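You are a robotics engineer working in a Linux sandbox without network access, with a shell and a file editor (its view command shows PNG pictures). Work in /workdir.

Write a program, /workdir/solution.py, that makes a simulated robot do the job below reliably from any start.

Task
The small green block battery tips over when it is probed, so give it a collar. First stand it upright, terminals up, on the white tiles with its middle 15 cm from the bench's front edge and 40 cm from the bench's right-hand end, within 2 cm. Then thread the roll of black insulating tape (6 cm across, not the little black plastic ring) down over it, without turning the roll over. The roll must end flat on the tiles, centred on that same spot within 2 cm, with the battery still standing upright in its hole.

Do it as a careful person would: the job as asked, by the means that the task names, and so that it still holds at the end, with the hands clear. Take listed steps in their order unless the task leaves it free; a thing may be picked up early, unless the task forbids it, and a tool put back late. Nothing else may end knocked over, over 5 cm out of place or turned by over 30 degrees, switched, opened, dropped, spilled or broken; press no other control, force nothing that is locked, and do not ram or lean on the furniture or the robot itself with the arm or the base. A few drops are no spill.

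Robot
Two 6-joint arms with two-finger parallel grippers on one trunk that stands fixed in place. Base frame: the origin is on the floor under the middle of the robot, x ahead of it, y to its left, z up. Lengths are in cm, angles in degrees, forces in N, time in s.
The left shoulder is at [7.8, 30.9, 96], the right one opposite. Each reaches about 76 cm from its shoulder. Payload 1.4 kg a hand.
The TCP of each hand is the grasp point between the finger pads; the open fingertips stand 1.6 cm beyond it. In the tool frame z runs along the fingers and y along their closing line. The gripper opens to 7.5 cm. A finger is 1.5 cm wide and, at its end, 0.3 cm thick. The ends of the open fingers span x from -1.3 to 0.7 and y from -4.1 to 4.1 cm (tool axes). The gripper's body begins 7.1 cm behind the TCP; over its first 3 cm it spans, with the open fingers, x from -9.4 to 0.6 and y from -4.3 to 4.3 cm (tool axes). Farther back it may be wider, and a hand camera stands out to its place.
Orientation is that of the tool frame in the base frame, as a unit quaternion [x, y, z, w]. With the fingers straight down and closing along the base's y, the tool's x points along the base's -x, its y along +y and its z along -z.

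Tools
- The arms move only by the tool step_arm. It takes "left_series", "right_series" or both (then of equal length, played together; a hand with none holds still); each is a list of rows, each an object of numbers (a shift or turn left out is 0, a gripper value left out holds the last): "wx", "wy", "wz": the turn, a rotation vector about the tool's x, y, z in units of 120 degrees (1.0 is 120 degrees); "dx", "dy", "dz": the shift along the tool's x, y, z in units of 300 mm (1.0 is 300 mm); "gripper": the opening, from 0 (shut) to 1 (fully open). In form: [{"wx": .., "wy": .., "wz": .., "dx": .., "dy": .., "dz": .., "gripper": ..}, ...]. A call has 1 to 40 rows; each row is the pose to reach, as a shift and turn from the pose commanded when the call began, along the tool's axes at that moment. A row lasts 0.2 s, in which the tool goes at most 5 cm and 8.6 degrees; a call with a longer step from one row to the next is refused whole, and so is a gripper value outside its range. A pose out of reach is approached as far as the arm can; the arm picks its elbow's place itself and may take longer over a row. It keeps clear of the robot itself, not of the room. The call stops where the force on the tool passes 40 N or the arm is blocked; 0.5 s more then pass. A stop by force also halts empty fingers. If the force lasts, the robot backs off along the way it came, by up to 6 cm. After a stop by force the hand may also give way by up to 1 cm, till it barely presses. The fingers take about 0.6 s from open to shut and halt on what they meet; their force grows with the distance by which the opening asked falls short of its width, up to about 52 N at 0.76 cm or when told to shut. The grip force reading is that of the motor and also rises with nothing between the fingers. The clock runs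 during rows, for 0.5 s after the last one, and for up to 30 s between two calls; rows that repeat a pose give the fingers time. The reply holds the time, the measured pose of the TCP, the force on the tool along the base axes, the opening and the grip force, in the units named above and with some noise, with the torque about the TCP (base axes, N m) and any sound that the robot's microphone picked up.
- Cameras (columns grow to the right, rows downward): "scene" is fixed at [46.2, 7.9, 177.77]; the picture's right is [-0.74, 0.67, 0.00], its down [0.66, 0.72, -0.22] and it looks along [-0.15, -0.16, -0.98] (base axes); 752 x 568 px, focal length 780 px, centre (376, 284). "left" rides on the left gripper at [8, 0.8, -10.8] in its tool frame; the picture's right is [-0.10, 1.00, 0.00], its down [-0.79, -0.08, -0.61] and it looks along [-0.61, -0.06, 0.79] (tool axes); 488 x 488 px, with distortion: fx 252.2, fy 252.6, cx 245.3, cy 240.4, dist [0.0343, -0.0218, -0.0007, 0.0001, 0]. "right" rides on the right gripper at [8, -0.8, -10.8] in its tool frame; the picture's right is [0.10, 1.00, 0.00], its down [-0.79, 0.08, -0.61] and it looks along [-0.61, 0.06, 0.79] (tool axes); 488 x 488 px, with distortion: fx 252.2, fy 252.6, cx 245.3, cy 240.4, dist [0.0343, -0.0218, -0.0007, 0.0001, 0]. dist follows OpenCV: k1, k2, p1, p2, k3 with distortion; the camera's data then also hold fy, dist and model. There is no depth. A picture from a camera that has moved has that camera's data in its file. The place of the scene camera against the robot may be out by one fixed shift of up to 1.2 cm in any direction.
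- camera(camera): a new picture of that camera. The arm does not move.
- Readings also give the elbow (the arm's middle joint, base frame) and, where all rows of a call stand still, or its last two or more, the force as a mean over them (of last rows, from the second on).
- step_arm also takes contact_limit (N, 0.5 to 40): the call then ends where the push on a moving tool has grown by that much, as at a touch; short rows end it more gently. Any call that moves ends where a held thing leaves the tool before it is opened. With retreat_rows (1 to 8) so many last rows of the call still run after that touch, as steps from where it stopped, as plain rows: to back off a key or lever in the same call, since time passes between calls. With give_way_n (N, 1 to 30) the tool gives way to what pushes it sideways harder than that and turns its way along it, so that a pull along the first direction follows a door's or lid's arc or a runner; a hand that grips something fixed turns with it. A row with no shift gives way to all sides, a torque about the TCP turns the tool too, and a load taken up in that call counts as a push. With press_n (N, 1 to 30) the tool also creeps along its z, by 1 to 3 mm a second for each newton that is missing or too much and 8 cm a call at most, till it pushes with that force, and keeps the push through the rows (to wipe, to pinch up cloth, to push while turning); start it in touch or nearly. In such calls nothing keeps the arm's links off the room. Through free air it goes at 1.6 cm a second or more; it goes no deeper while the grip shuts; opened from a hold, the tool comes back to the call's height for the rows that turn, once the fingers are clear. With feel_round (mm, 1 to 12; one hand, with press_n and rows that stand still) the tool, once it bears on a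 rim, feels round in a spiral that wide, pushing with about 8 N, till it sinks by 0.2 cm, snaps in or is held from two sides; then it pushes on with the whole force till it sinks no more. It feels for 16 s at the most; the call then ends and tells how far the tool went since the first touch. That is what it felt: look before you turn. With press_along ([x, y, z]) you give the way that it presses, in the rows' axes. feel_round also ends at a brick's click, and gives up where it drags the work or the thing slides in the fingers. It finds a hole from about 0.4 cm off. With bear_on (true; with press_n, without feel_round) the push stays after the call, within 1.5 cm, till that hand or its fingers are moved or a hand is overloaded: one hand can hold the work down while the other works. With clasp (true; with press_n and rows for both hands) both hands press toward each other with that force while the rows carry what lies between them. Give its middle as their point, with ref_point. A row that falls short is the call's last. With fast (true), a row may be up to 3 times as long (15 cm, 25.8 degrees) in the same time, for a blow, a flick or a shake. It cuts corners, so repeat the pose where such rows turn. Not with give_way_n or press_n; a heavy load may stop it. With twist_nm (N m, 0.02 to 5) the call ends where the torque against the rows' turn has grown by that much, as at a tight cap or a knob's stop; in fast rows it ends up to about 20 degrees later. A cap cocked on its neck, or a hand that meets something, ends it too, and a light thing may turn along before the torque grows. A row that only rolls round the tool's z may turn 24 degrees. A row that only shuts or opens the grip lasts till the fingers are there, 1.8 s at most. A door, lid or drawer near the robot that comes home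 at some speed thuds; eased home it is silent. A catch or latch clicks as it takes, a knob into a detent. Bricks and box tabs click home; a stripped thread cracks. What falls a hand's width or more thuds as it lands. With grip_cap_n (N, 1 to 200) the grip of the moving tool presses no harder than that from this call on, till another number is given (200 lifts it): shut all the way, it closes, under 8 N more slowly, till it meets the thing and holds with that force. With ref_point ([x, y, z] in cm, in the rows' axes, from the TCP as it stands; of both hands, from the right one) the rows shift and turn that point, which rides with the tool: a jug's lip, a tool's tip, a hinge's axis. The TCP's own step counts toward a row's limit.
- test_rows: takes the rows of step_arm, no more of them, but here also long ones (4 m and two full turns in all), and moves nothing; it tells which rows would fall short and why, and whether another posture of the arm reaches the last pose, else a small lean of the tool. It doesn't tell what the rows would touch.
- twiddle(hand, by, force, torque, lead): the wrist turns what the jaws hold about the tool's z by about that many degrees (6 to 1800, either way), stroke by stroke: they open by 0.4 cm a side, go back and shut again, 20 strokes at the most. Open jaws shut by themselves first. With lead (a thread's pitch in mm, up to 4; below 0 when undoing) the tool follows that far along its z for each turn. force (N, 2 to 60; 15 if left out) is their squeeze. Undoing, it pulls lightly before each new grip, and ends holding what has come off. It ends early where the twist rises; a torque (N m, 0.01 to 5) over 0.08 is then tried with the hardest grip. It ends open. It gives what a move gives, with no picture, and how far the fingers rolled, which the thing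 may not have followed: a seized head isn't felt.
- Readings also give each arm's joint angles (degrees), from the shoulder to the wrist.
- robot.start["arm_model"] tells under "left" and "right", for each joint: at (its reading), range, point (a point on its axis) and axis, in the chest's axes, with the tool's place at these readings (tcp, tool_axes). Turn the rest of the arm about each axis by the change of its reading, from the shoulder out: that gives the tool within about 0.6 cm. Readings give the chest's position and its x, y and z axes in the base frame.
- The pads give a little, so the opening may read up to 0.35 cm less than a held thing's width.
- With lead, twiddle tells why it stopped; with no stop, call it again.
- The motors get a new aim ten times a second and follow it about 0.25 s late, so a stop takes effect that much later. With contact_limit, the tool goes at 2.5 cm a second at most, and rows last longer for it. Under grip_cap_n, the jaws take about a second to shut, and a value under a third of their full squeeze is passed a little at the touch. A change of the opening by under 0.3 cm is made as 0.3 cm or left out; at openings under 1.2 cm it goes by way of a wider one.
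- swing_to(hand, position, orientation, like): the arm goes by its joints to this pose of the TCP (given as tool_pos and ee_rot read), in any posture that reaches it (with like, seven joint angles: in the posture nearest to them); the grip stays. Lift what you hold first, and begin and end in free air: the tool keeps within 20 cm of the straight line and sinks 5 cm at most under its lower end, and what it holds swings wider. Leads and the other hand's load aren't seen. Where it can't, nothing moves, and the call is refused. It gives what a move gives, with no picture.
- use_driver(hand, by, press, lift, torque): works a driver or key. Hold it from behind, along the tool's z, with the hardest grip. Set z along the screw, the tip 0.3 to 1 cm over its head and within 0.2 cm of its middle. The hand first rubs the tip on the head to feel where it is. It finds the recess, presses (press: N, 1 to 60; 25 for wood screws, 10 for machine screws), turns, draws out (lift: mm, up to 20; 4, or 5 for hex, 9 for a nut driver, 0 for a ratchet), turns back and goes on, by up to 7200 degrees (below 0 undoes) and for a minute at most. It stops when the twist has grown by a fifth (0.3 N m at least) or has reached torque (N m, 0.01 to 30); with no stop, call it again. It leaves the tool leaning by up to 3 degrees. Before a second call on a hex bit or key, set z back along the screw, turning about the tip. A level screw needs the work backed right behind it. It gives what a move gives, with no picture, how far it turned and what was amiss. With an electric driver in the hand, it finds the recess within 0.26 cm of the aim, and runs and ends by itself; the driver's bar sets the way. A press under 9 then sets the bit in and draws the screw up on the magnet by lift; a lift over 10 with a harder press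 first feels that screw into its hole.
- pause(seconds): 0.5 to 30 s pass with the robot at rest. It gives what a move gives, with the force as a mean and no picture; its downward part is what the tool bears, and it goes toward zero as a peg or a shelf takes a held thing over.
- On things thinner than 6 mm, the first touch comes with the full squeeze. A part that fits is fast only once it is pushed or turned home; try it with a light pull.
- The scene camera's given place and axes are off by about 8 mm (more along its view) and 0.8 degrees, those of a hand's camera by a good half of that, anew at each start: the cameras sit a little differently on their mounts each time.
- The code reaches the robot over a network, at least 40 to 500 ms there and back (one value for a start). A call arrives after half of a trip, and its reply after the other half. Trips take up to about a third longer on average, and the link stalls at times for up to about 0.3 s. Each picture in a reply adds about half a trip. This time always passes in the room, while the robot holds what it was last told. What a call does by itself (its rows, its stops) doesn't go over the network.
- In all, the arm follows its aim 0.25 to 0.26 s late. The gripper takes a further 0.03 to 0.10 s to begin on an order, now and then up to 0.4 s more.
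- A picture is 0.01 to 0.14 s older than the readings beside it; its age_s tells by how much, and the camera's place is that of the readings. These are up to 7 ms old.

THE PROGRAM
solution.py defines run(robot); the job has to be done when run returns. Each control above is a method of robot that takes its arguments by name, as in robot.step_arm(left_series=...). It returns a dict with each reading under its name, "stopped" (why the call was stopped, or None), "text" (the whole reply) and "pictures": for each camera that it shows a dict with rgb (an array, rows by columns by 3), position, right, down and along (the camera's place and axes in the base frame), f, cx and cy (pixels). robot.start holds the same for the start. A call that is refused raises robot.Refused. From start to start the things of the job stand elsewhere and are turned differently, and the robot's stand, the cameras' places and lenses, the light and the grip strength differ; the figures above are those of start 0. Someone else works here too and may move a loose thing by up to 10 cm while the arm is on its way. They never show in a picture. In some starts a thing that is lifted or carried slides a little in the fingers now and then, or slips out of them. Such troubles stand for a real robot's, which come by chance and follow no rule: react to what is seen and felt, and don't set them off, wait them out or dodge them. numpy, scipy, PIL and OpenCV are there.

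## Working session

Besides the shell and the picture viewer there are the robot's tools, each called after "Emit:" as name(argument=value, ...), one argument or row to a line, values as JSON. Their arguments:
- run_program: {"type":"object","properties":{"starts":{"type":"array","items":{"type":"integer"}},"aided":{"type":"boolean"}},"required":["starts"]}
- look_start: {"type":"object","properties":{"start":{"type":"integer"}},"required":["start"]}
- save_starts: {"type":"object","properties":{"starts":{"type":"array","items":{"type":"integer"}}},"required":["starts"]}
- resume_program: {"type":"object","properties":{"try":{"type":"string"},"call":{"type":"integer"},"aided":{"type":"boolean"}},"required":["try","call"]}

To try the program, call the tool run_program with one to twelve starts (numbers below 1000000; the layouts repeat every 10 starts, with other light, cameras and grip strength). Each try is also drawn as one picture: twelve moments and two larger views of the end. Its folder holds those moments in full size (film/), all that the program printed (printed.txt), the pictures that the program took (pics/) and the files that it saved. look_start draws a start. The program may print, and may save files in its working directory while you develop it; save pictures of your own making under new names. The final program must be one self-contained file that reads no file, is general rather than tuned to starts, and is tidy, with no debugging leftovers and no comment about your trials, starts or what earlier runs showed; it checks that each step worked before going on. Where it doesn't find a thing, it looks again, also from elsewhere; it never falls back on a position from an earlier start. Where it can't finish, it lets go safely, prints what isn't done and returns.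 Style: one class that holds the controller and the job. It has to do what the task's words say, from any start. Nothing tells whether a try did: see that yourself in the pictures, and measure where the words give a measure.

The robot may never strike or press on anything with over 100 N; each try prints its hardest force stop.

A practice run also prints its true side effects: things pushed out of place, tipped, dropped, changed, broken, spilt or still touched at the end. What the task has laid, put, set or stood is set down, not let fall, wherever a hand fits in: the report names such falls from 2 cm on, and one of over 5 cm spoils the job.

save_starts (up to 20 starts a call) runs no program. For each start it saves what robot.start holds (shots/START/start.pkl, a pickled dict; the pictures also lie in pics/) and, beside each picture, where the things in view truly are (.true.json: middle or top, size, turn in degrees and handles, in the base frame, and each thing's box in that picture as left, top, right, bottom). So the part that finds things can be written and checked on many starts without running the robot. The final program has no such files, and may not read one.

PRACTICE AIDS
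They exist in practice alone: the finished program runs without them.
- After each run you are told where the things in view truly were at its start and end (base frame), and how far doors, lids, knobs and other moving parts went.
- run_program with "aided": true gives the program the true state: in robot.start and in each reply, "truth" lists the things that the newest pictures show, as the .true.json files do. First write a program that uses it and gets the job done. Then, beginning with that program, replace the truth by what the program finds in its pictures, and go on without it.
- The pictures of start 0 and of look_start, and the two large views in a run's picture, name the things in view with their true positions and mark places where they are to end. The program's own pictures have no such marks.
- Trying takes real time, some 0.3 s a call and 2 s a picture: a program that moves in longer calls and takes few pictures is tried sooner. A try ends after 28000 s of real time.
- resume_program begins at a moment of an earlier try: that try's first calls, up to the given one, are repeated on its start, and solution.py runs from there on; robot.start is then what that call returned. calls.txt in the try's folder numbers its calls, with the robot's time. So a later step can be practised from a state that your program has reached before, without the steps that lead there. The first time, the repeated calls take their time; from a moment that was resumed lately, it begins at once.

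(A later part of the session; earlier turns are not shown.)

```bash
cd /workdir/dev; ls; wc -l p1.py p1b.py p1c.py p2.py; cat p2.py
```

```text
V.pkl
after.pkl
audit.py
bak
before.pkl
build.sh
calls.py
dbg.py
ed.py
ends.py
ev.py
ex1.py
ex2.py
kin.py
layouts.pkl
lib.py
lines.py
lying.pkl
m_a.png
m_b.png
m_c.png
mis.py
mis.sh
mis_tmp.py
mont.py
o1.txt
o2.txt
ov.py
p1.py
p1b.py
p1c.py
p2.py
rec.py
reg.py
replay.py
strip.py
t1.py
t10.py
t11.py
t12.py
t13.py
t14.py
t15.py
t16.py
t17.py
t18.py
t19.py
t2.py
t20.py
t21.py
t22.py
t23.py
t24.py
t25.py
t26.py
t27.py
t28.py
t3.py
t30.py
t31.py
t32.py
t33.py
t34.py
t35.py
t36.py
t37.py
t38.py
t4.py
t5.py
t6.py
t7.py
t8.py
t9.py
tr.py
upright.pkl
vis.py
z.png
  431 p1.py
  133 p1b.py
  135 p1c.py
  653 p2.py
 1352 total


# ---------------------------------------------------------------- the job

class CollarJob:
    """Looks, does the next step that is due and looks again, until the battery has its collar.

    A step that doesn't go as planned raises RuntimeError; the hand then lets go
    safely, and the job goes on from what the cameras show.
    """

    def __init__(self, robot):
        self.robot = robot
        self.setbacks = (RuntimeError, robot.Refused)
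        self.hands = {name: make_hand(robot.start, name) for name in HANDS}
        self.battery = SimpleNamespace(name="battery", parts=BATTERY, pose=None, last=None, fall=0.0, evidence=0.0)
        self.roll = SimpleNamespace(name="roll of tape", parts=ROLL, pose=None, last=None, fall=0.0)
        self.bench = self.spot = self.cells = self.clutter = None
        self.first_views = [self.photograph(self.hands[name], robot.start["pictures"][name]) for name in HANDS]

    def run(self):
        repeats = []
        for step in range(MOST_STEPS + 1):
            try:
                self.let_go()
                if self.spot is None:
                    self.find_bench()
                self.find_things(yawed(137 * step)[:2, 0] * step / 3)
                if self.is_collared() or step == MOST_STEPS or len(repeats) == MOST_REPEATS:
                    break
                self.next_step()
                repeats = []
            except self.setbacks as setback:
                print(f"Setback: {setback}.")
                repeats = [each for each in repeats if each == str(setback)] + [str(setback)]
                if len(repeats) > MOST_REPEATS:
                    break
        try:
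            self.let_go()
            for hand in self.hands.values():
                self.park(hand)
        except self.setbacks as setback:
            print(f"Not done: the hands are not back at rest, as {setback}.")
        self.report()

    def report(self):
        if self.is_collared():
            print("Done: the battery stands on its spot, with the roll flat around it.")
        elif self.is_on_spot():
            print("Not done: the battery stands on its spot, but the roll is not known to lie around it.")
        else:
            print("Not done: the battery is not known to stand on its spot, and it has no collar.")
        if self.roll.fall > 2.5:
            print("Not sure: the roll fell on the way, and may have turned over.")

    # ------------------------------------------------------------ the state of the job

    def other(self, thing):
        return self.roll if thing is self.battery else self.battery

    def height(self, thing, pose):
        """How far above the bench a thing's lowest point is in this pose."""
        return placed(pose, solid(thing))[:, 2].min() - self.bench.height

    def tip_height(self, pose):
        return placed(pose, FINGER_END)[:, 2].min() - self.bench.height

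    def is_resting(self, thing):
        return (thing.pose is not None and tilt(thing.pose[:3, :3] @ upper_axis(thing.pose)) < 4
                and self.height(thing, thing.pose) < 0.3)

    def is_on_spot(self):
        battery = self.battery
        return self.is_resting(battery) and battery.pose[2, 2] > 0.9 and apart(battery.pose[:3, 3], self.spot) < 1.4

    def is_collared(self):
        return (self.is_on_spot() and self.is_resting(self.roll) and apart(self.roll.pose[:3, 3], self.spot) < 1.6
                and apart(self.roll.pose[:3, 3], self.battery.pose[:3, 3]) < 0.8)

    # ------------------------------------------------------------ the steps

    def next_step(self):
        """Make the most direct move for which there is a safe plan; the others only make one possible."""
        battery, roll = self.battery, self.roll
        roll_aside = (roll, UP, self.free_place(roll), False)
        if self.is_on_spot():
            moves = [(roll, UP, battery.pose[:3, 3], True), roll_aside]
        else:
            moves = [(battery, up, self.free_place(battery), False) for up in (UP, upper_axis(battery.pose))]
            moves.append(roll_aside)
            if battery.pose[2, 2] > 0.7:
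                moves.insert(0, (battery, UP, self.roomy_spot(), False))
            if apart(roll.pose[:3, 3], self.spot) < 6.5 or apart(roll.pose[:3, 3], battery.pose[:3, 3]) < 3:
                moves.insert(0, roll_aside)
        for thing, up, place, threading in moves:
            plan = self.plan(thing, up, place, threading)
            if plan:
                self.pick(plan.hand, thing, plan.grip)
                if threading:
                    self.thread(plan.hand)
                else:
                    self.put(plan.hand, up, place)
                return
        for thing in (battery, roll):
            self.forget(thing)
        raise RuntimeError("there is no safe way to take hold of the things as they lie")

    def pick(self, hand, thing, grip):
        """Come down round the thing, shut the fingers and lift it a little."""
        self.make_way(hand)
        planned = thing.pose
        self.swing(hand, shifted(grip, UP * (HOVER_HEIGHT - self.tip_height(grip))))
        over = posts_of(thing)[0, 2] - self.bench.height + 0.8 - self.tip_height(grip)
        for height in (over, 0, 0):
            self.look(hand)
            if thing.pose is None or np.any(abs(difference(planned, thing.pose)) > spread(12, 1.2)):
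                raise RuntimeError(f"the {thing.name} is no longer as it was")
            if height == over:
                self.set_gap(hand, self.opening(thing, np.linalg.inv(grip) @ planned))
            goal = thing.pose @ np.linalg.inv(planned) @ grip
            self.settle(hand, shifted(goal, UP * height), 0.3 if height else 0.15, 0.4 if height else 0.15)
        load = np.linalg.inv(hand.pose) @ thing.pose
        load[1, 3] = 0
        self.set_gap(hand, 0, grip_cap_n=GRIP_FORCE)
        self.forget(thing)
        if abs(hand.gap - np.ptp(placed(load, solid(thing))[:, 1]) + 0.15) > 0.55:
            raise RuntimeError(f"the fingers did not close on the {thing.name} as they should")
        hand.held, hand.load = thing, load
        self.glide(hand, [shifted(hand.pose, UP * CARRY_HEIGHT)], 0.5)
        self.look(hand)
        if np.linalg.norm(hand.load[:3, 3] - load[:3, 3]) > 0.7:
            self.release(hand)
            raise RuntimeError(f"the {thing.name} slid in the fingers as it was lifted")

    def put(self, hand, up, place):
        """Carry what the hand holds to a place and set it down with this one of its axes up."""
        placing = self.best_placing(hand, up, place)

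        def goal_at(height):
            pose = self.placing_pose(hand.held, hand.load, up, place, placing.heading, placing.slant)
            return shifted(pose, UP * height)

        self.carry(hand, goal_at(0))
        self.look(hand)
        self.settle(hand, goal_at(0.7), 0.25, 0.3)
        self.look(hand)
        self.glide(hand, [goal_at(-0.12)], 0.5)
        self.release(hand)

    def thread(self, hand):
        """Bring the roll over the battery, and lower it by stages, centring it anew at each."""
        def battery_foot():
            if not self.is_on_spot():
                raise RuntimeError("the battery no longer stands on its spot")
            return placed(self.battery.pose, -BATTERY_HALF * UP)

        def goal_at(height):
            return shifted(self.placing_pose(self.roll, hand.load, UP, battery_foot(), heading, 0), UP * height)

        def centre_at(height, tolerance):
            for _ in range(4):
                self.settle(hand, goal_at(height), 0.7 * tolerance, 0.2, pace=0.3)
                self.look(hand)
                miss = difference(hand.pose, goal_at(height))
                if np.hypot(*miss[3:5]) < tolerance and abs(miss[5]) < 0.3:
                    return

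        heading = self.best_placing(hand, UP, battery_foot(), threading=True).heading
        top = 2 * BATTERY_HALF[2]
        self.carry(hand, goal_at(top + 1.3))
        self.look(hand)
        centre_at(top + 1.2, 0.25)
        for _ in range(4):
            centre_at(top + 0.4, 0.09)
            self.glide(hand, [goal_at(top - 0.8)], 0.3)
            self.look(hand)
            if self.height(self.roll, hand.pose @ hand.load) < top - 0.4:
                break
        else:
            raise RuntimeError("the roll does not go over the battery")
        for height in (top - 2.0, 1.2):
            centre_at(height, 0.17)
        self.glide(hand, [goal_at(-0.12)], 0.3)
        self.release(hand)

    def release(self, hand):
        """Make sure that the load is down, open the fingers, rise and look at the result."""
        thing = hand.held
        for _ in range(3):
            self.look(hand)
            height = min(self.height(thing, hand.pose @ hand.load), self.tip_height(hand.pose))
            if height < 0.15:
                break
            self.glide(hand, [shifted(hand.pose, -UP * (height + 0.12))], 0.3)
        thing.pose = rested(thing, hand.pose @ hand.load, self.bench.height)
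        hand.held = None
        self.set_gap(hand, hand.gap + 0.5, self.opening(thing, hand.load))
        self.rise(hand)
        self.look(hand, must_see=thing)

    def let_go(self):
        """Set down whatever a hand still holds, and bring low hands up."""
        for hand in self.hands.values():
            if hand.held:
                try:
                    self.put(hand, upper_axis(hand.pose @ hand.load), self.free_place(hand.held, hand.pose[:3, 3]))
                except self.setbacks as setback:
                    print(f"Setback: {setback}.")
            if hand.held:
                self.release(hand)
            if self.spot is not None and self.tip_height(hand.pose) < HOVER_HEIGHT - 2:
                self.set_gap(hand, min(hand.gap + 0.5, FULL_OPENING), min(hand.gap + 2, FULL_OPENING))
                self.rise(hand)
                self.look(hand)

    # ------------------------------------------------------------ planning

    def posts(self, thing=None):
        """The clutter on the bench, and this thing, as posts (x, y, top, radius)."""
        cells = self.cells[::2, ::2][self.clutter[::2, ::2]]
        posts = np.c_[cells[:, :2], np.full((len(cells), 2), [self.bench.height + 1.2, 0.3])]
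        if thing and thing.pose is not None:
            return np.vstack([posts, posts_of(thing)])
        if thing is self.battery and thing.last is not None:    # it may have fallen any way
            return np.vstack([posts, [*thing.last[:2], self.bench.height + 4.9, 5.0]])
        return posts

    def roomy_spot(self):
        """The spot, or a place within its tolerance if something lies where the roll is to go."""
        posts = self.posts()
        places = self.spot + np.vstack([np.zeros(3), circle(0.5, 0, 8), circle(1.0, 0, 12)])
        return max(places, key=lambda place: min(room_at(place, posts), ROLL_RADIUS + 0.8)
                   - 0.2 * apart(place, self.spot))

    def free_place(self, thing, near=None):
        """A clear place to set a thing down: near a given one, or else where both hands reach well."""
        posts = self.posts(self.other(thing))
        near = np.array([self.bench.corner[0] + 6, 0]) if near is None else near
        places = [np.array([self.bench.corner[0] + x, y, self.bench.height])
                  for x in range(6, 22, 2) for y in range(-24, 25, 2)]
        keep_off = 10 if thing is self.roll else 0
        return min(places, key=lambda place: apart(place, near) - 8 * min(room_at(place, posts), 6.5)
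                   - 8 * min(apart(place, self.spot), keep_off))

    def opening(self, thing, load):
        return min(np.ptp(placed(load, solid(thing))[:, 1]) + 2.6, FULL_OPENING)

    def grips(self, thing):
        """Poses of the tool round the thing, with their heading."""
        level = rested(thing, thing.pose, self.bench.height)
        centre, tips, leans = level[:3, 3], 0.4, (5, 12, 20, 28, 36, 44)
        if thing is self.roll:
            headings = range(-135, 136, 15)
        elif abs(level[2, 2]) > 0.7:
            headings, tips = bearing(level[:3, 0]) + np.array([0, 90, 180, 270]), 1.6
        else:
            headings, leans = bearing(level[:3, 2]) + np.array([0, 90, 180, 270]), (-38, -30, 5, 20, 36, 44, 50)
            centre = placed(level, 0.6 * UP)
        for heading, lean in itertools.product(headings, leans):
            pose = tool_pose(np.zeros(3), heading, lean)
            pose = shifted(pose, np.r_[(centre - placed(pose, PAD))[:2], tips - self.tip_height(pose)])
            yield thing.pose @ np.linalg.inv(level) @ pose, (heading + 180) % 360 - 180

    def placing_pose(self, thing, load, up, place, heading, slant):
        """The tool's pose that has its load on the bench at this place, with this one of its axes up."""
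        axis = load[:3, :3] @ up
        side = np.eye(3)[1] - axis[1] * axis
        side /= np.linalg.norm(side)
        pose = make_pose(yawed(heading) @ turn([0, np.radians(slant), 0]) @ [np.cross(side, axis), side, axis], 0)
        height = min(self.height(thing, pose @ load), self.tip_height(pose))
        return shifted(pose, np.r_[place[:2] - (pose @ load)[:2, 3], -height])

    def rating(self, hand, pose, gap, posts):
        """How well a hand can take up a pose at the bench and rise from it; None if it can't."""
        balls = hand_balls(gap)
        over_bench = min((placed(pose, balls[:, :3])[:, 2] - balls[:, 3])[balls[:, 2] < -2]) - self.bench.height
        room = min(clearance(pose, balls, posts), over_bench + 0.3)
        if room < 0.2 or self.tip_height(pose) < -0.01:
            return None
        joints, ease = true_inverse(hand, pose)
        if ease < 4:
            return None
        joints, ease_above = true_inverse(hand, shifted(pose, UP * (HOVER_HEIGHT - self.tip_height(pose))), joints)
        if ease_above < 0:
            return None
        lean = 180 - tilt(pose[:3, 2])
        return (min(room, 2) + min(ease, ease_above + 3, 20) / 10 - abs(lean - 20) / 25
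                - (np.degrees(joints[4]) - 90) ** 2 / 4000)

    def placings(self, hand, thing, load, up, place, threading, known):
        """The ways in which a hand can set a load down at a place; `known` keeps their ratings."""
        posts = self.posts(None if threading else self.other(thing))
        slants = (0,) if thing is self.roll else (0, -10, 10)
< truncated lines 378-460 >
...5), np.arange(0.5, 90, 0.25))
        self.cells = np.stack([x, y, 0 * x], axis=-1) + np.r_[self.bench.corner, self.bench.height]
        self.clutter = np.zeros(x.shape, bool)
        views = [view for view in views if view.joint_count >= 3]
        for thing in (self.battery, self.roll):
            self.search(thing, views)
        for view in reversed(views):
            self.map_clutter(view)

    def measure_bench(self, views):
        for hand in self.hands.values():
            mount = true_mount([view for view in views if view.hand is hand], hand.stated_mount)
            if mount is None:
                return False
            hand.mount = mount
        for view in views:
            tool = forward(view.hand.arm, view.joints)[0]
            view.pose = tool @ view.hand.mount
            view.pose = pivoted(view.pose, tool[:3, 3], np.r_[squaring_turn(view), 0, 0, 0])
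        self.bench = tile_grid(views)
        for axis in (0, 1, 0, 1):
            for hand in self.hands.values():
                hand.covariance = None
            for view in views:
                self.locate(view)
            edge = bench_edge([view for view in views if view.joint_count >= 3], self.bench, axis)
            if edge is None:
                return False
            self.bench.corner[axis] = edge
        return True

    def find_things(self, offset):
        """Look for a thing whose place is not known: where it last was, then from the lookouts.

        The offset shifts all of them, so that a repeated search has other views.
        """
        for thing in (self.battery, self.roll):
            lookouts = LOOKOUTS if thing.last is None else sorted(
                LOOKOUTS + [(name, thing.last[:2]) for name in HANDS],
                key=lambda lookout: apart(np.array(lookout[1]), thing.last)
                + 0.1 * apart(self.hands[lookout[0]].arm.points[0], thing.last))
            views = []
            for name, place in lookouts:
                if thing.pose is None and self.look_out(self.hands[name], place + offset):
                    views = [self.look(self.hands[name])] + views[:2]
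                    if thing.pose is None and len(views) > 1:
                        self.search(thing, views)
            if thing.pose is None:
                raise RuntimeError(f"the {thing.name} is not to be seen")

    def look(self, hand, must_see=None):
        """Take a picture with a hand, and bring up to date all that it shows."""
        view = self.photograph(hand)
        self.locate(view)
        if hand.held:
            self.measure_load(hand, view)
            view.free = without(view, hand.held, hand.pose @ hand.load)
        for thing in (self.battery, self.roll):
            if thing.pose is not None:
                self.watch(thing, view, thing is must_see)
            if thing.pose is None and thing is not hand.held:
                self.search(thing, [view])
        self.map_clutter(view)
        return view

    def forget(self, thing):
        thing.last, thing.pose = thing.pose[:3, 3], None

    def fit_resting(self, thing, views, guess, swivel):
        doubt = spread([0.3, 0.3, swivel if thing is self.battery else 0.01], [1, 1, 0.04])
        return fit(thing.parts, views, rested(thing, guess, self.bench.height), doubt)

    def watch(self, thing, view, must_see):
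        """Refine a thing's pose from a view, or forget it if the view shows that it has gone."""
        if self.is_resting(thing):
            result = self.fit_resting(thing, [view], thing.pose, 3)
        else:
            result = fit(thing.parts, [view], thing.pose, spread(4, 0.4))
        if result.support > 0.4 and result.conflict < 0.1:
            thing.pose = result.pose
            self.note_terminals(thing, [view] if result.support > 0.7 else [])
        elif must_see or all(each.conflict > max(0.2, 0.6 * each.support)
                             for each in (result, fit(thing.parts, [view], thing.pose, spread(1, 1), (2,)))):
            self.forget(thing)

    def search(self, thing, views):
        """Try the thing's outline, in each way that it can lie, on all patches of its colour."""
        if thing is self.roll:
            attitudes, level, sizes = [np.eye(3)], 2 * ROLL_HALF_HEIGHT, (2.5, 7.5)
        else:
            ways = [np.eye(3), turn([np.pi / 2, 0, 0]), turn([0, np.pi / 2, 0])]
            attitudes = [yawed(yaw) @ way for way in ways for yaw in (0, 45, 90, 135)]
            level, sizes = 1.8, (1.5, 8.5)
        results, tried = [], []
        for view in views:
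            sights, angles = colour_patches(view, thing)
            places = on_level(view.pose, sights, self.bench.height + level)
            for sight, angle, place in zip(sights, angles, places):
                size = angle * (place - view.pose[:3, 3]) @ view.pose[:3, 2]
                inside = place[:2] - self.bench.corner
                if (not (sizes[0] < size < sizes[1] and -1 < inside[0] < 33 and -1 < inside[1] < 100)
                        or any(apart(place, other) < 1 for other in tried)):
                    continue
                tried.append(place)
                showing = [other for other in views
                           if other is view or sample(other.free, project(other, place[None, None]))[0, 0] > 0.5]
                for axes in attitudes:
                    guess = rested(thing, make_pose(axes, place), self.bench.height)
                    if thing is self.battery:
                        guess[:3, 3] = on_level(view.pose, sight[None], guess[2, 3])[0]
                    results.append(self.fit_resting(thing, showing, guess, 20))
        best = max(results, key=lambda result: result.merit, default=None)
        if best and best.merit > 0.45:
            thing.pose, thing.evidence = best.pose, 0.0
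            self.note_terminals(thing, best.views)
            patches = cv2.connectedComponents(self.clutter.astype(np.uint8))[1]    # it may have been taken for clutter
            under = np.linalg.norm(self.cells[..., :2] - best.pose[:2, 3], axis=-1) < ROLL_RADIUS
            self.clutter &= ~np.isin(patches, patches[under])

    def note_terminals(self, thing, views):
        """Keep the battery's z axis pointing to the end at which its terminals are seen."""
        if thing is self.battery:
            thing.evidence += sum(terminal_evidence(view, thing.pose) for view in views)
            if thing.evidence < 0:
                thing.pose, thing.evidence = thing.pose @ np.diag([1.0, -1, -1, 1]), -thing.evidence

    def measure_load(self, hand, view):
        """Find anew how the load sits between the fingers, where it may have slid or turned."""
        parts, camera, other = hand.held.parts, seen_from(view, hand.mount), self.other(hand.held)
        if other.pose is not None and apart(other.pose[:3, 3], hand.pose[:3, 3]) > 3.5:
            camera.free = without(view, other, other.pose)
        doubt = spread([1, 2.5, 1], [0.4, 0.1, 0.4])
        best = fit(parts, [camera], hand.load, doubt, (6, 4, 3, 2, 2))
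        if best.support < 0.45 or best.conflict > 0.03:
            for pitch, drop in itertools.product((0, -12, 12, -24, 24), (0, 0.6, 1.2, 1.8, 2.4)):
                slide = np.r_[0, np.radians(pitch), 0, -drop * hand.pose[2, :3]]
                result = fit(parts, [camera], nudged(hand.load, slide), doubt)
                result.merit -= 0.08 + abs(pitch) / 120
                best = max(best, result, key=lambda result: result.merit)
        if best.merit > 0.2:
            hand.load = best.pose

    def map_clutter(self, view):
        """Note where the view shows something other than tiles, battery and roll."""
        for thing in (self.battery, self.roll):
            if thing.pose is not None:
                view = seen_from(view, view.pose, free=without(view, thing, thing.pose))
        pixels = project(view, self.cells)
        offsets = self.cells - view.pose[:3, 3]
        seen = ((sample(view.free, pixels) > 0.99) & (offsets @ view.pose[:3, 2] > 3)
                & (np.linalg.norm(offsets, axis=-1) < -2.2 * offsets[..., 2]))
        dark = (sample(view.image, pixels).min(axis=-1) < 0.38) & seen
        dark = cv2.morphologyEx(dark.astype(np.uint8), cv2.MORPH_OPEN, np.ones((3, 3), np.uint8)) > 0
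        self.clutter = np.where(seen, dark, self.clutter)

    # ------------------------------------------------------------ moving

    def check(self, hand, reply):
        """Take in the reply to a move, and make sure that nothing went amiss in it."""
        for name, each in self.hands.items():
            motors = read_joints(each.arm, reply, name)
            each.joints = np.clip(each.joints, motors - JOINT_PLAY, motors + JOINT_PLAY)
            each.pose, each.gap = true_pose(each, each.joints), reply[f"{name}_finger_gap"]
        if reply["stopped"]:
            hand.aim = read_joints(hand.arm, reply, hand.name)
        if hand.held and hand.gap < 1.1:
            thing, hand.held = hand.held, None
            thing.last, thing.fall = hand.pose[:3, 3], max(thing.fall, self.height(thing, hand.pose @ hand.load))
            raise RuntimeError(f"the {thing.name} has slipped out of the fingers")
        if reply["stopped"]:
            raise RuntimeError(f"the {hand.name} arm was stopped: {reply['stopped']}")

    def set_gap(self, hand, *gaps, **options):
        rows = [{"gripper": float(gap / FULL_OPENING)} for gap in gaps for _ in range(2)]
        self.check(hand, self.robot.step_arm(**{f"{hand.name}_series": rows}, **options))

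    def swing(self, hand, pose):
        """Go to a pose well above the bench, by the joints."""
        joints = np.clip(true_inverse(hand, pose)[0], *(hand.arm.limits + [0.03, -0.03]).T)
        command = forward(hand.arm, joints)[0]
        like = np.zeros(7)
        like[hand.arm.moving] = np.degrees(joints)
        reply = self.robot.swing_to(hand=hand.name, position=command[:3, 3].tolist(), like=like.tolist(),
                                    orientation=Rotation.from_matrix(command[:3, :3]).as_quat().tolist())
        hand.aim, hand.parked = joints, False
        self.check(hand, reply)

    def glide(self, hand, goals, pace):
        """Move along straight lines, by `pace` a row, each joint led by as much as it lags.

        Returns the way that each joint last went (0 up, 1 down, -1 not at all) and by how much it missed.
        """
        poses = in_steps(hand.pose, goals, pace, 3 * pace)
        last_step = difference(poses[-1], ([hand.pose] + poses)[-2])
        poses[-1:] = [nudged(poses[-1], share * last_step) for share in (0.5, 0.2, 0, 0, 0)]
        joints = anchor = hand.joints
        lead, ways, aims = hand.aim - joints, np.full(6, -1), []
        for pose in poses:
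            previous = joints
            joints, margin = true_inverse(hand, pose, joints)
            if margin < -0.8:
                raise RuntimeError(f"the way is out of the {hand.name} arm's reach")
            going = abs(joints - anchor) > np.radians(0.06)
            ways, anchor = np.where(going, joints < anchor, ways), np.where(going, joints, anchor)
            slack = np.where(ways < 0, 0, hand.lag[ways, range(6)] - lead)
            count = int(abs(slack).max() / np.radians(0.4))
            aims += [previous + lead + slack * (step + 1) / count for step in range(count)]
            lead = lead + slack
            aims.append(joints + lead)
        for first in range(0, len(aims), 40):
            origin, rows = np.linalg.inv(forward(hand.arm, hand.aim)[0]), []
            for aim in aims[first:first + 40]:
                step = difference(np.eye(4), origin @ forward(hand.arm, aim)[0])
                rows.append(dict(zip(ROW_KEYS, (step / ROW_UNITS).tolist())))
            reply = self.robot.step_arm(**{f"{hand.name}_series": rows})
            hand.aim = aim
            self.check(hand, reply)
        return ways, joints - hand.joints

    def settle(self, hand, goal, level, upright, pace=0.8):
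        """Glide to a goal until it is met within these tolerances, and learn from the misses how the joints lag."""
        for _ in range(4):
            if np.all(abs(difference(hand.pose, goal)) < spread(1.2, [level, level, upright])):
                return
            ways, misses = self.glide(hand, [goal], pace)
            for joint in np.nonzero(ways >= 0)[0]:
                hand.lag[ways[joint], joint] += 0.5 * np.clip(misses[joint], -0.01, 0.01)

    def carry(self, hand, goal):
        """Take the load to just above a goal, low over the bench and well over what stands in the way."""
        load = placed(hand.load, solid(hand.held))[::3]
        balls = np.vstack([hand_balls(hand.gap), np.c_[load, np.full(len(load), 0.7)]])
        posts = self.posts(self.other(hand.held))
        poses = [hand.pose] + in_steps(hand.pose, [goal], 1.0, 4)
        for index, pose in enumerate(poses):
            pose = shifted(pose, UP * (CARRY_HEIGHT - self.height(hand.held, pose @ hand.load)))
            while clearance(pose, balls, posts) < 1.0:
                pose = shifted(pose, UP * 0.2)
            poses[index] = pose
        places = np.array([pose[:3, 3] for pose in poses])
        heights = (places[:, 2] - 1.5 * np.linalg.norm(places[:, None, :2] - places[:, :2], axis=2)).max(axis=1)
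        heights[-1] = max(heights[-1], goal[2, 3])
        self.glide(hand, [shifted(pose, UP * (height - pose[2, 3])) for pose, height in zip(poses, heights)], 1.6)

    def rise(self, hand):
        """Go straight up, as far as the arm reaches, and open the fingers wide."""
        goal = shifted(hand.pose, UP * (HOVER_HEIGHT - self.tip_height(hand.pose)))
        self.glide(hand, [true_pose(hand, true_inverse(hand, goal, hand.joints)[0])], 1.0)
        self.set_gap(hand, FULL_OPENING)

    def park(self, hand):
        if not hand.parked:
            shoulder = hand.arm.points[0]
            self.swing(hand, tool_pose([shoulder[0] + 22, 1.2 * shoulder[1], 100], 0, 0))
            hand.parked = True

    def make_way(self, hand):
        for other in self.hands.values():
            if other is not hand:
                self.park(other)

    def look_out(self, hand, place):
        """Bring a hand's camera where it sees a place from as high and as steeply as the arm allows."""
        heading = bearing(np.subtract(place, hand.arm.points[0, :2]))
        for lean, height in itertools.product((0, 10, 20, 30), (100, 97)):
            pose = tool_pose([0, 0, height], heading, lean)
            seen = on_level(pose @ hand.mount, np.array([[0, -0.43, 1]]), height - 19)[0]
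            pose = shifted(pose, np.r_[place - seen[:2], 0])
            if inverse(hand.arm, pose)[1] > 3:
                if any(apart(pose[:3, 3], other.pose[:3, 3]) < 28 for other in self.hands.values() if other is not hand):
                    self.make_way(hand)
                self.swing(hand, pose)
                return True
        return False


def run(robot):
    CollarJob(robot).run()
```

```bash
cd /workdir/dev; sed -n 262,350p p2.py; cat t38.py; cat audit.py
```

```text
            yield thing.pose @ np.linalg.inv(level) @ pose, (heading + 180) % 360 - 180

    def placing_pose(self, thing, load, up, place, heading, slant):
        """The tool's pose that has its load on the bench at this place, with this one of its axes up."""
        axis = load[:3, :3] @ up
        side = np.eye(3)[1] - axis[1] * axis
        side /= np.linalg.norm(side)
        pose = make_pose(yawed(heading) @ turn([0, np.radians(slant), 0]) @ [np.cross(side, axis), side, axis], 0)
        height = min(self.height(thing, pose @ load), self.tip_height(pose))
        return shifted(pose, np.r_[place[:2] - (pose @ load)[:2, 3], -height])

    def rating(self, hand, pose, gap, posts):
        """How well a hand can take up a pose at the bench and rise from it; None if it can't."""
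        balls = hand_balls(gap)
        over_bench = min((placed(pose, balls[:, :3])[:, 2] - balls[:, 3])[balls[:, 2] < -2]) - self.bench.height
        room = min(clearance(pose, balls, posts), over_bench + 0.3)
        if room < 0.2 or self.tip_height(pose) < -0.01:
            return None
        joints, ease = true_inverse(hand, pose)
        if ease < 4:
            return None
        joints, ease_above = true_inverse(hand, shifted(pose, UP * (HOVER_HEIGHT - self.tip_height(pose))), joints)
        if ease_above < 0:
            return None
        lean = 180 - tilt(pose[:3, 2])
        return (min(room, 2) + min(ease, ease_above + 3, 20) / 10 - abs(lean - 20) / 25
                - (np.degrees(joints[4]) - 90) ** 2 / 4000)

    def placings(self, hand, thing, load, up, place, threading, known):
        """The ways in which a hand can set a load down at a place; `known` keeps their ratings."""
        posts = self.posts(None if threading else self.other(thing))
        slants = (0,) if thing is self.roll else (0, -10, 10)
        for heading, slant in itertools.product(range(-135, 136, 15), slants):
            pose = self.placing_pose(thing, load, up, place, heading, slant)
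            key = (hand.name, *pose.round(1).ravel())
            if key not in known:
                known[key] = self.rating(hand, pose, self.opening(thing, load), posts)
            if known[key] is not None and self.height(thing, pose @ load) < 0.5:
                outward = (pose @ load)[0, 2]    # a lying battery is best stood up with its terminals towards the robot
                yield SimpleNamespace(heading=heading, slant=slant, rating=known[key] - abs(slant) / 5 - 2 * outward)

    def best_placing(self, hand, up, place, threading=False):
        heading = bearing(hand.pose[:3, 1] @ yawed(90))
        placings = [placing for placing in self.placings(hand, hand.held, hand.load, up, place, threading, {})
                    if abs(placing.heading - heading) < 165]
        if not placings:
            raise RuntimeError(f"the {hand.held.name} can't be set down there as it is held")
        return max(placings, key=lambda placing: placing.rating - abs(placing.heading - heading) / 300)

    def plan(self, thing, up, place, threading):
        """The best hand and grip for moving a thing to a place, or None."""
        plans, known = [], {}
        posts = self.posts(self.other(thing))
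        for hand, (grip, heading) in itertools.product(self.hands.values(), self.grips(thing)):
            load = np.linalg.inv(grip) @ thing.pose
            rating = self.rating(hand, grip, self.opening(thing, load), posts)
            if rating is None or abs(load[1, :3] @ up) > 0.5:
                continue
            for placing in self.placings(hand, thing, load, up, place, threading, known):
                swivel = abs(placing.heading - heading)
                if swivel < 150:
                    plans.append(SimpleNamespace(hand=hand, grip=grip, rating=rating + placing.rating - swivel / 300))
        return max(plans, key=lambda plan: plan.rating, default=None)

    # ------------------------------------------------------------ seeing

    def photograph(self, hand, picture=None):
        view = make_view(picture or self.robot.camera(camera=hand.name)["pictures"][hand.name])
        view.hand, view.gap, view.joints = hand, hand.gap, hand.joints
        view.lines = straight_lines(view)
        return view

    def locate(self, view):
        """Match a view to the joints, and correct what is known of its arm's errors by that."""
        hand = view.hand
        if hand.covariance is None:
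            hand.error = np.zeros(12)
            hand.covariance = np.diag(np.r_[np.radians([0.7, 0.7, 0.7, 2, 2, 2]), spread(1.5, 0.5)] ** 2)
        else:
            moved = np.degrees(abs(view.joints - hand.last_seen).max())
            drift = np.r_[0.6 * JOINT_PLAY, spread(0.1 + 0.008 * moved, 0.035 + 0.004 * moved)]
            hand.covariance += np.diag(drift ** 2)
        hand.last_seen = view.joints
        slopes = error_slopes(hand.arm, view.joints)
        tool = true_pose(hand, view.joints)
        view.pose = tool @ hand.mount
        before = slopes @ hand.covariance @ slopes.T
        change, after, count = match_joints(view, self.bench, tool[:3, 3], before)
        if count < 4:
from t21 import *
run=sys.argv[1]
L=pickle.load(open(f'/workdir/runs/{run}/log.pkl','rb'))
def hook(j,i,h,v):
    pic=L[i][2]['pictures'][h.name];st=make_view(pic).pose;tool=forward(h.arm,h.joints)[0]
    d=difference(tool@h.stated_mount,st)
    w=seen_from(v,true_pose(h,h.joints)@h.mount)
    ch,cov,n=match_joints(w,j.bench,h.pose[:3,3],np.diag(spread(5,2.5)**2),squaring_turn(w))
    e=difference(tool,nudged(h.pose,ch))
    S=forward(h.arm,h.joints)[1];q=np.linalg.solve(S,e)
    print(i+1,h.name[0],v.joint_count,n,'stated',np.degrees(d[:3]),d[3:],'age',pic.get('age_s'),'true-read',np.degrees(e[:3]),e[3:],'as joints',np.degrees(q),'q',np.degrees(h.joints).round(0))
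np.set_printoptions(precision=1,suppress=True,linewidth=250)
follow(run,hook,int(sys.argv[2]))
import re,sys,glob,pickle
import numpy as np
np.set_printoptions(precision=1,suppress=True)
for d in sorted(sum([glob.glob(f'/workdir/runs/{p}_start*') for p in sys.argv[1:]],[])):
    T=open(d+'/trace.txt').read().splitlines();L=pickle.load(open(d+'/log.pkl','rb'))
    spot=np.array(re.search(r'\[(.*?)\] find_bench \[(.*?)\]',[t for t in T if 'find_bench' in t][-1])[2].split(),float)
    last={};out=[];err={'B':[],'R':[]};inh={};nmin=9
    for l in T:
        if ' look ' not in l: continue
        i=int(l[1:l.index(']')])-1;tr={t['name'][0]:t for t in L[i][2].get('truth',[]) if t['name'] in('green block battery','insulating tape')}
        for key,n in (('B','g'),('R','i')):
            m=re.search(' '+key+r' (held )?(None|\[(.*?)\] t([\d.]+)( in\[(.*?)\])?)',l);held=bool(m[1])
            if held:
                v=np.array(m[6].split(),float)
                if key in inh and np.linalg.norm(v-inh[key])>0.3: out.append(f"{i}:{key} slid {np.linalg.norm(v-inh[key]):.1f}@{float(m[3].split()[2]):.1f}")
                elif key not in inh and v[2]>1.7: out.append(f"{i}:{key} slid at lift {v[2]-1:.1f}")
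                inh[key]=v
            else: inh.pop(key,None)
            if n in tr:
                c=np.array(tr[n]['centre'])
                if key in last and not held and not last[key][1] and np.linalg.norm(c-last[key][0])>0.25: out.append(f"{i}:{key} moved {np.linalg.norm(c-last[key][0]):.1f}")
                last[key]=(c,held)
                if m[3]: err[key].append((i,np.array(m[3].split(),float)+spot-c,held))
                else: out.append(f"{i}:{key} lost")
    off=np.median([e for k in err for i,e,h in err[k]],axis=0)
    big=[f"{i}:{k}{'h' if h else ''}{e-off}" for k in err for i,e,h in err[k] if np.linalg.norm(e-off)>0.45]
    print(d[-3:],len(L),off,out,big)
```

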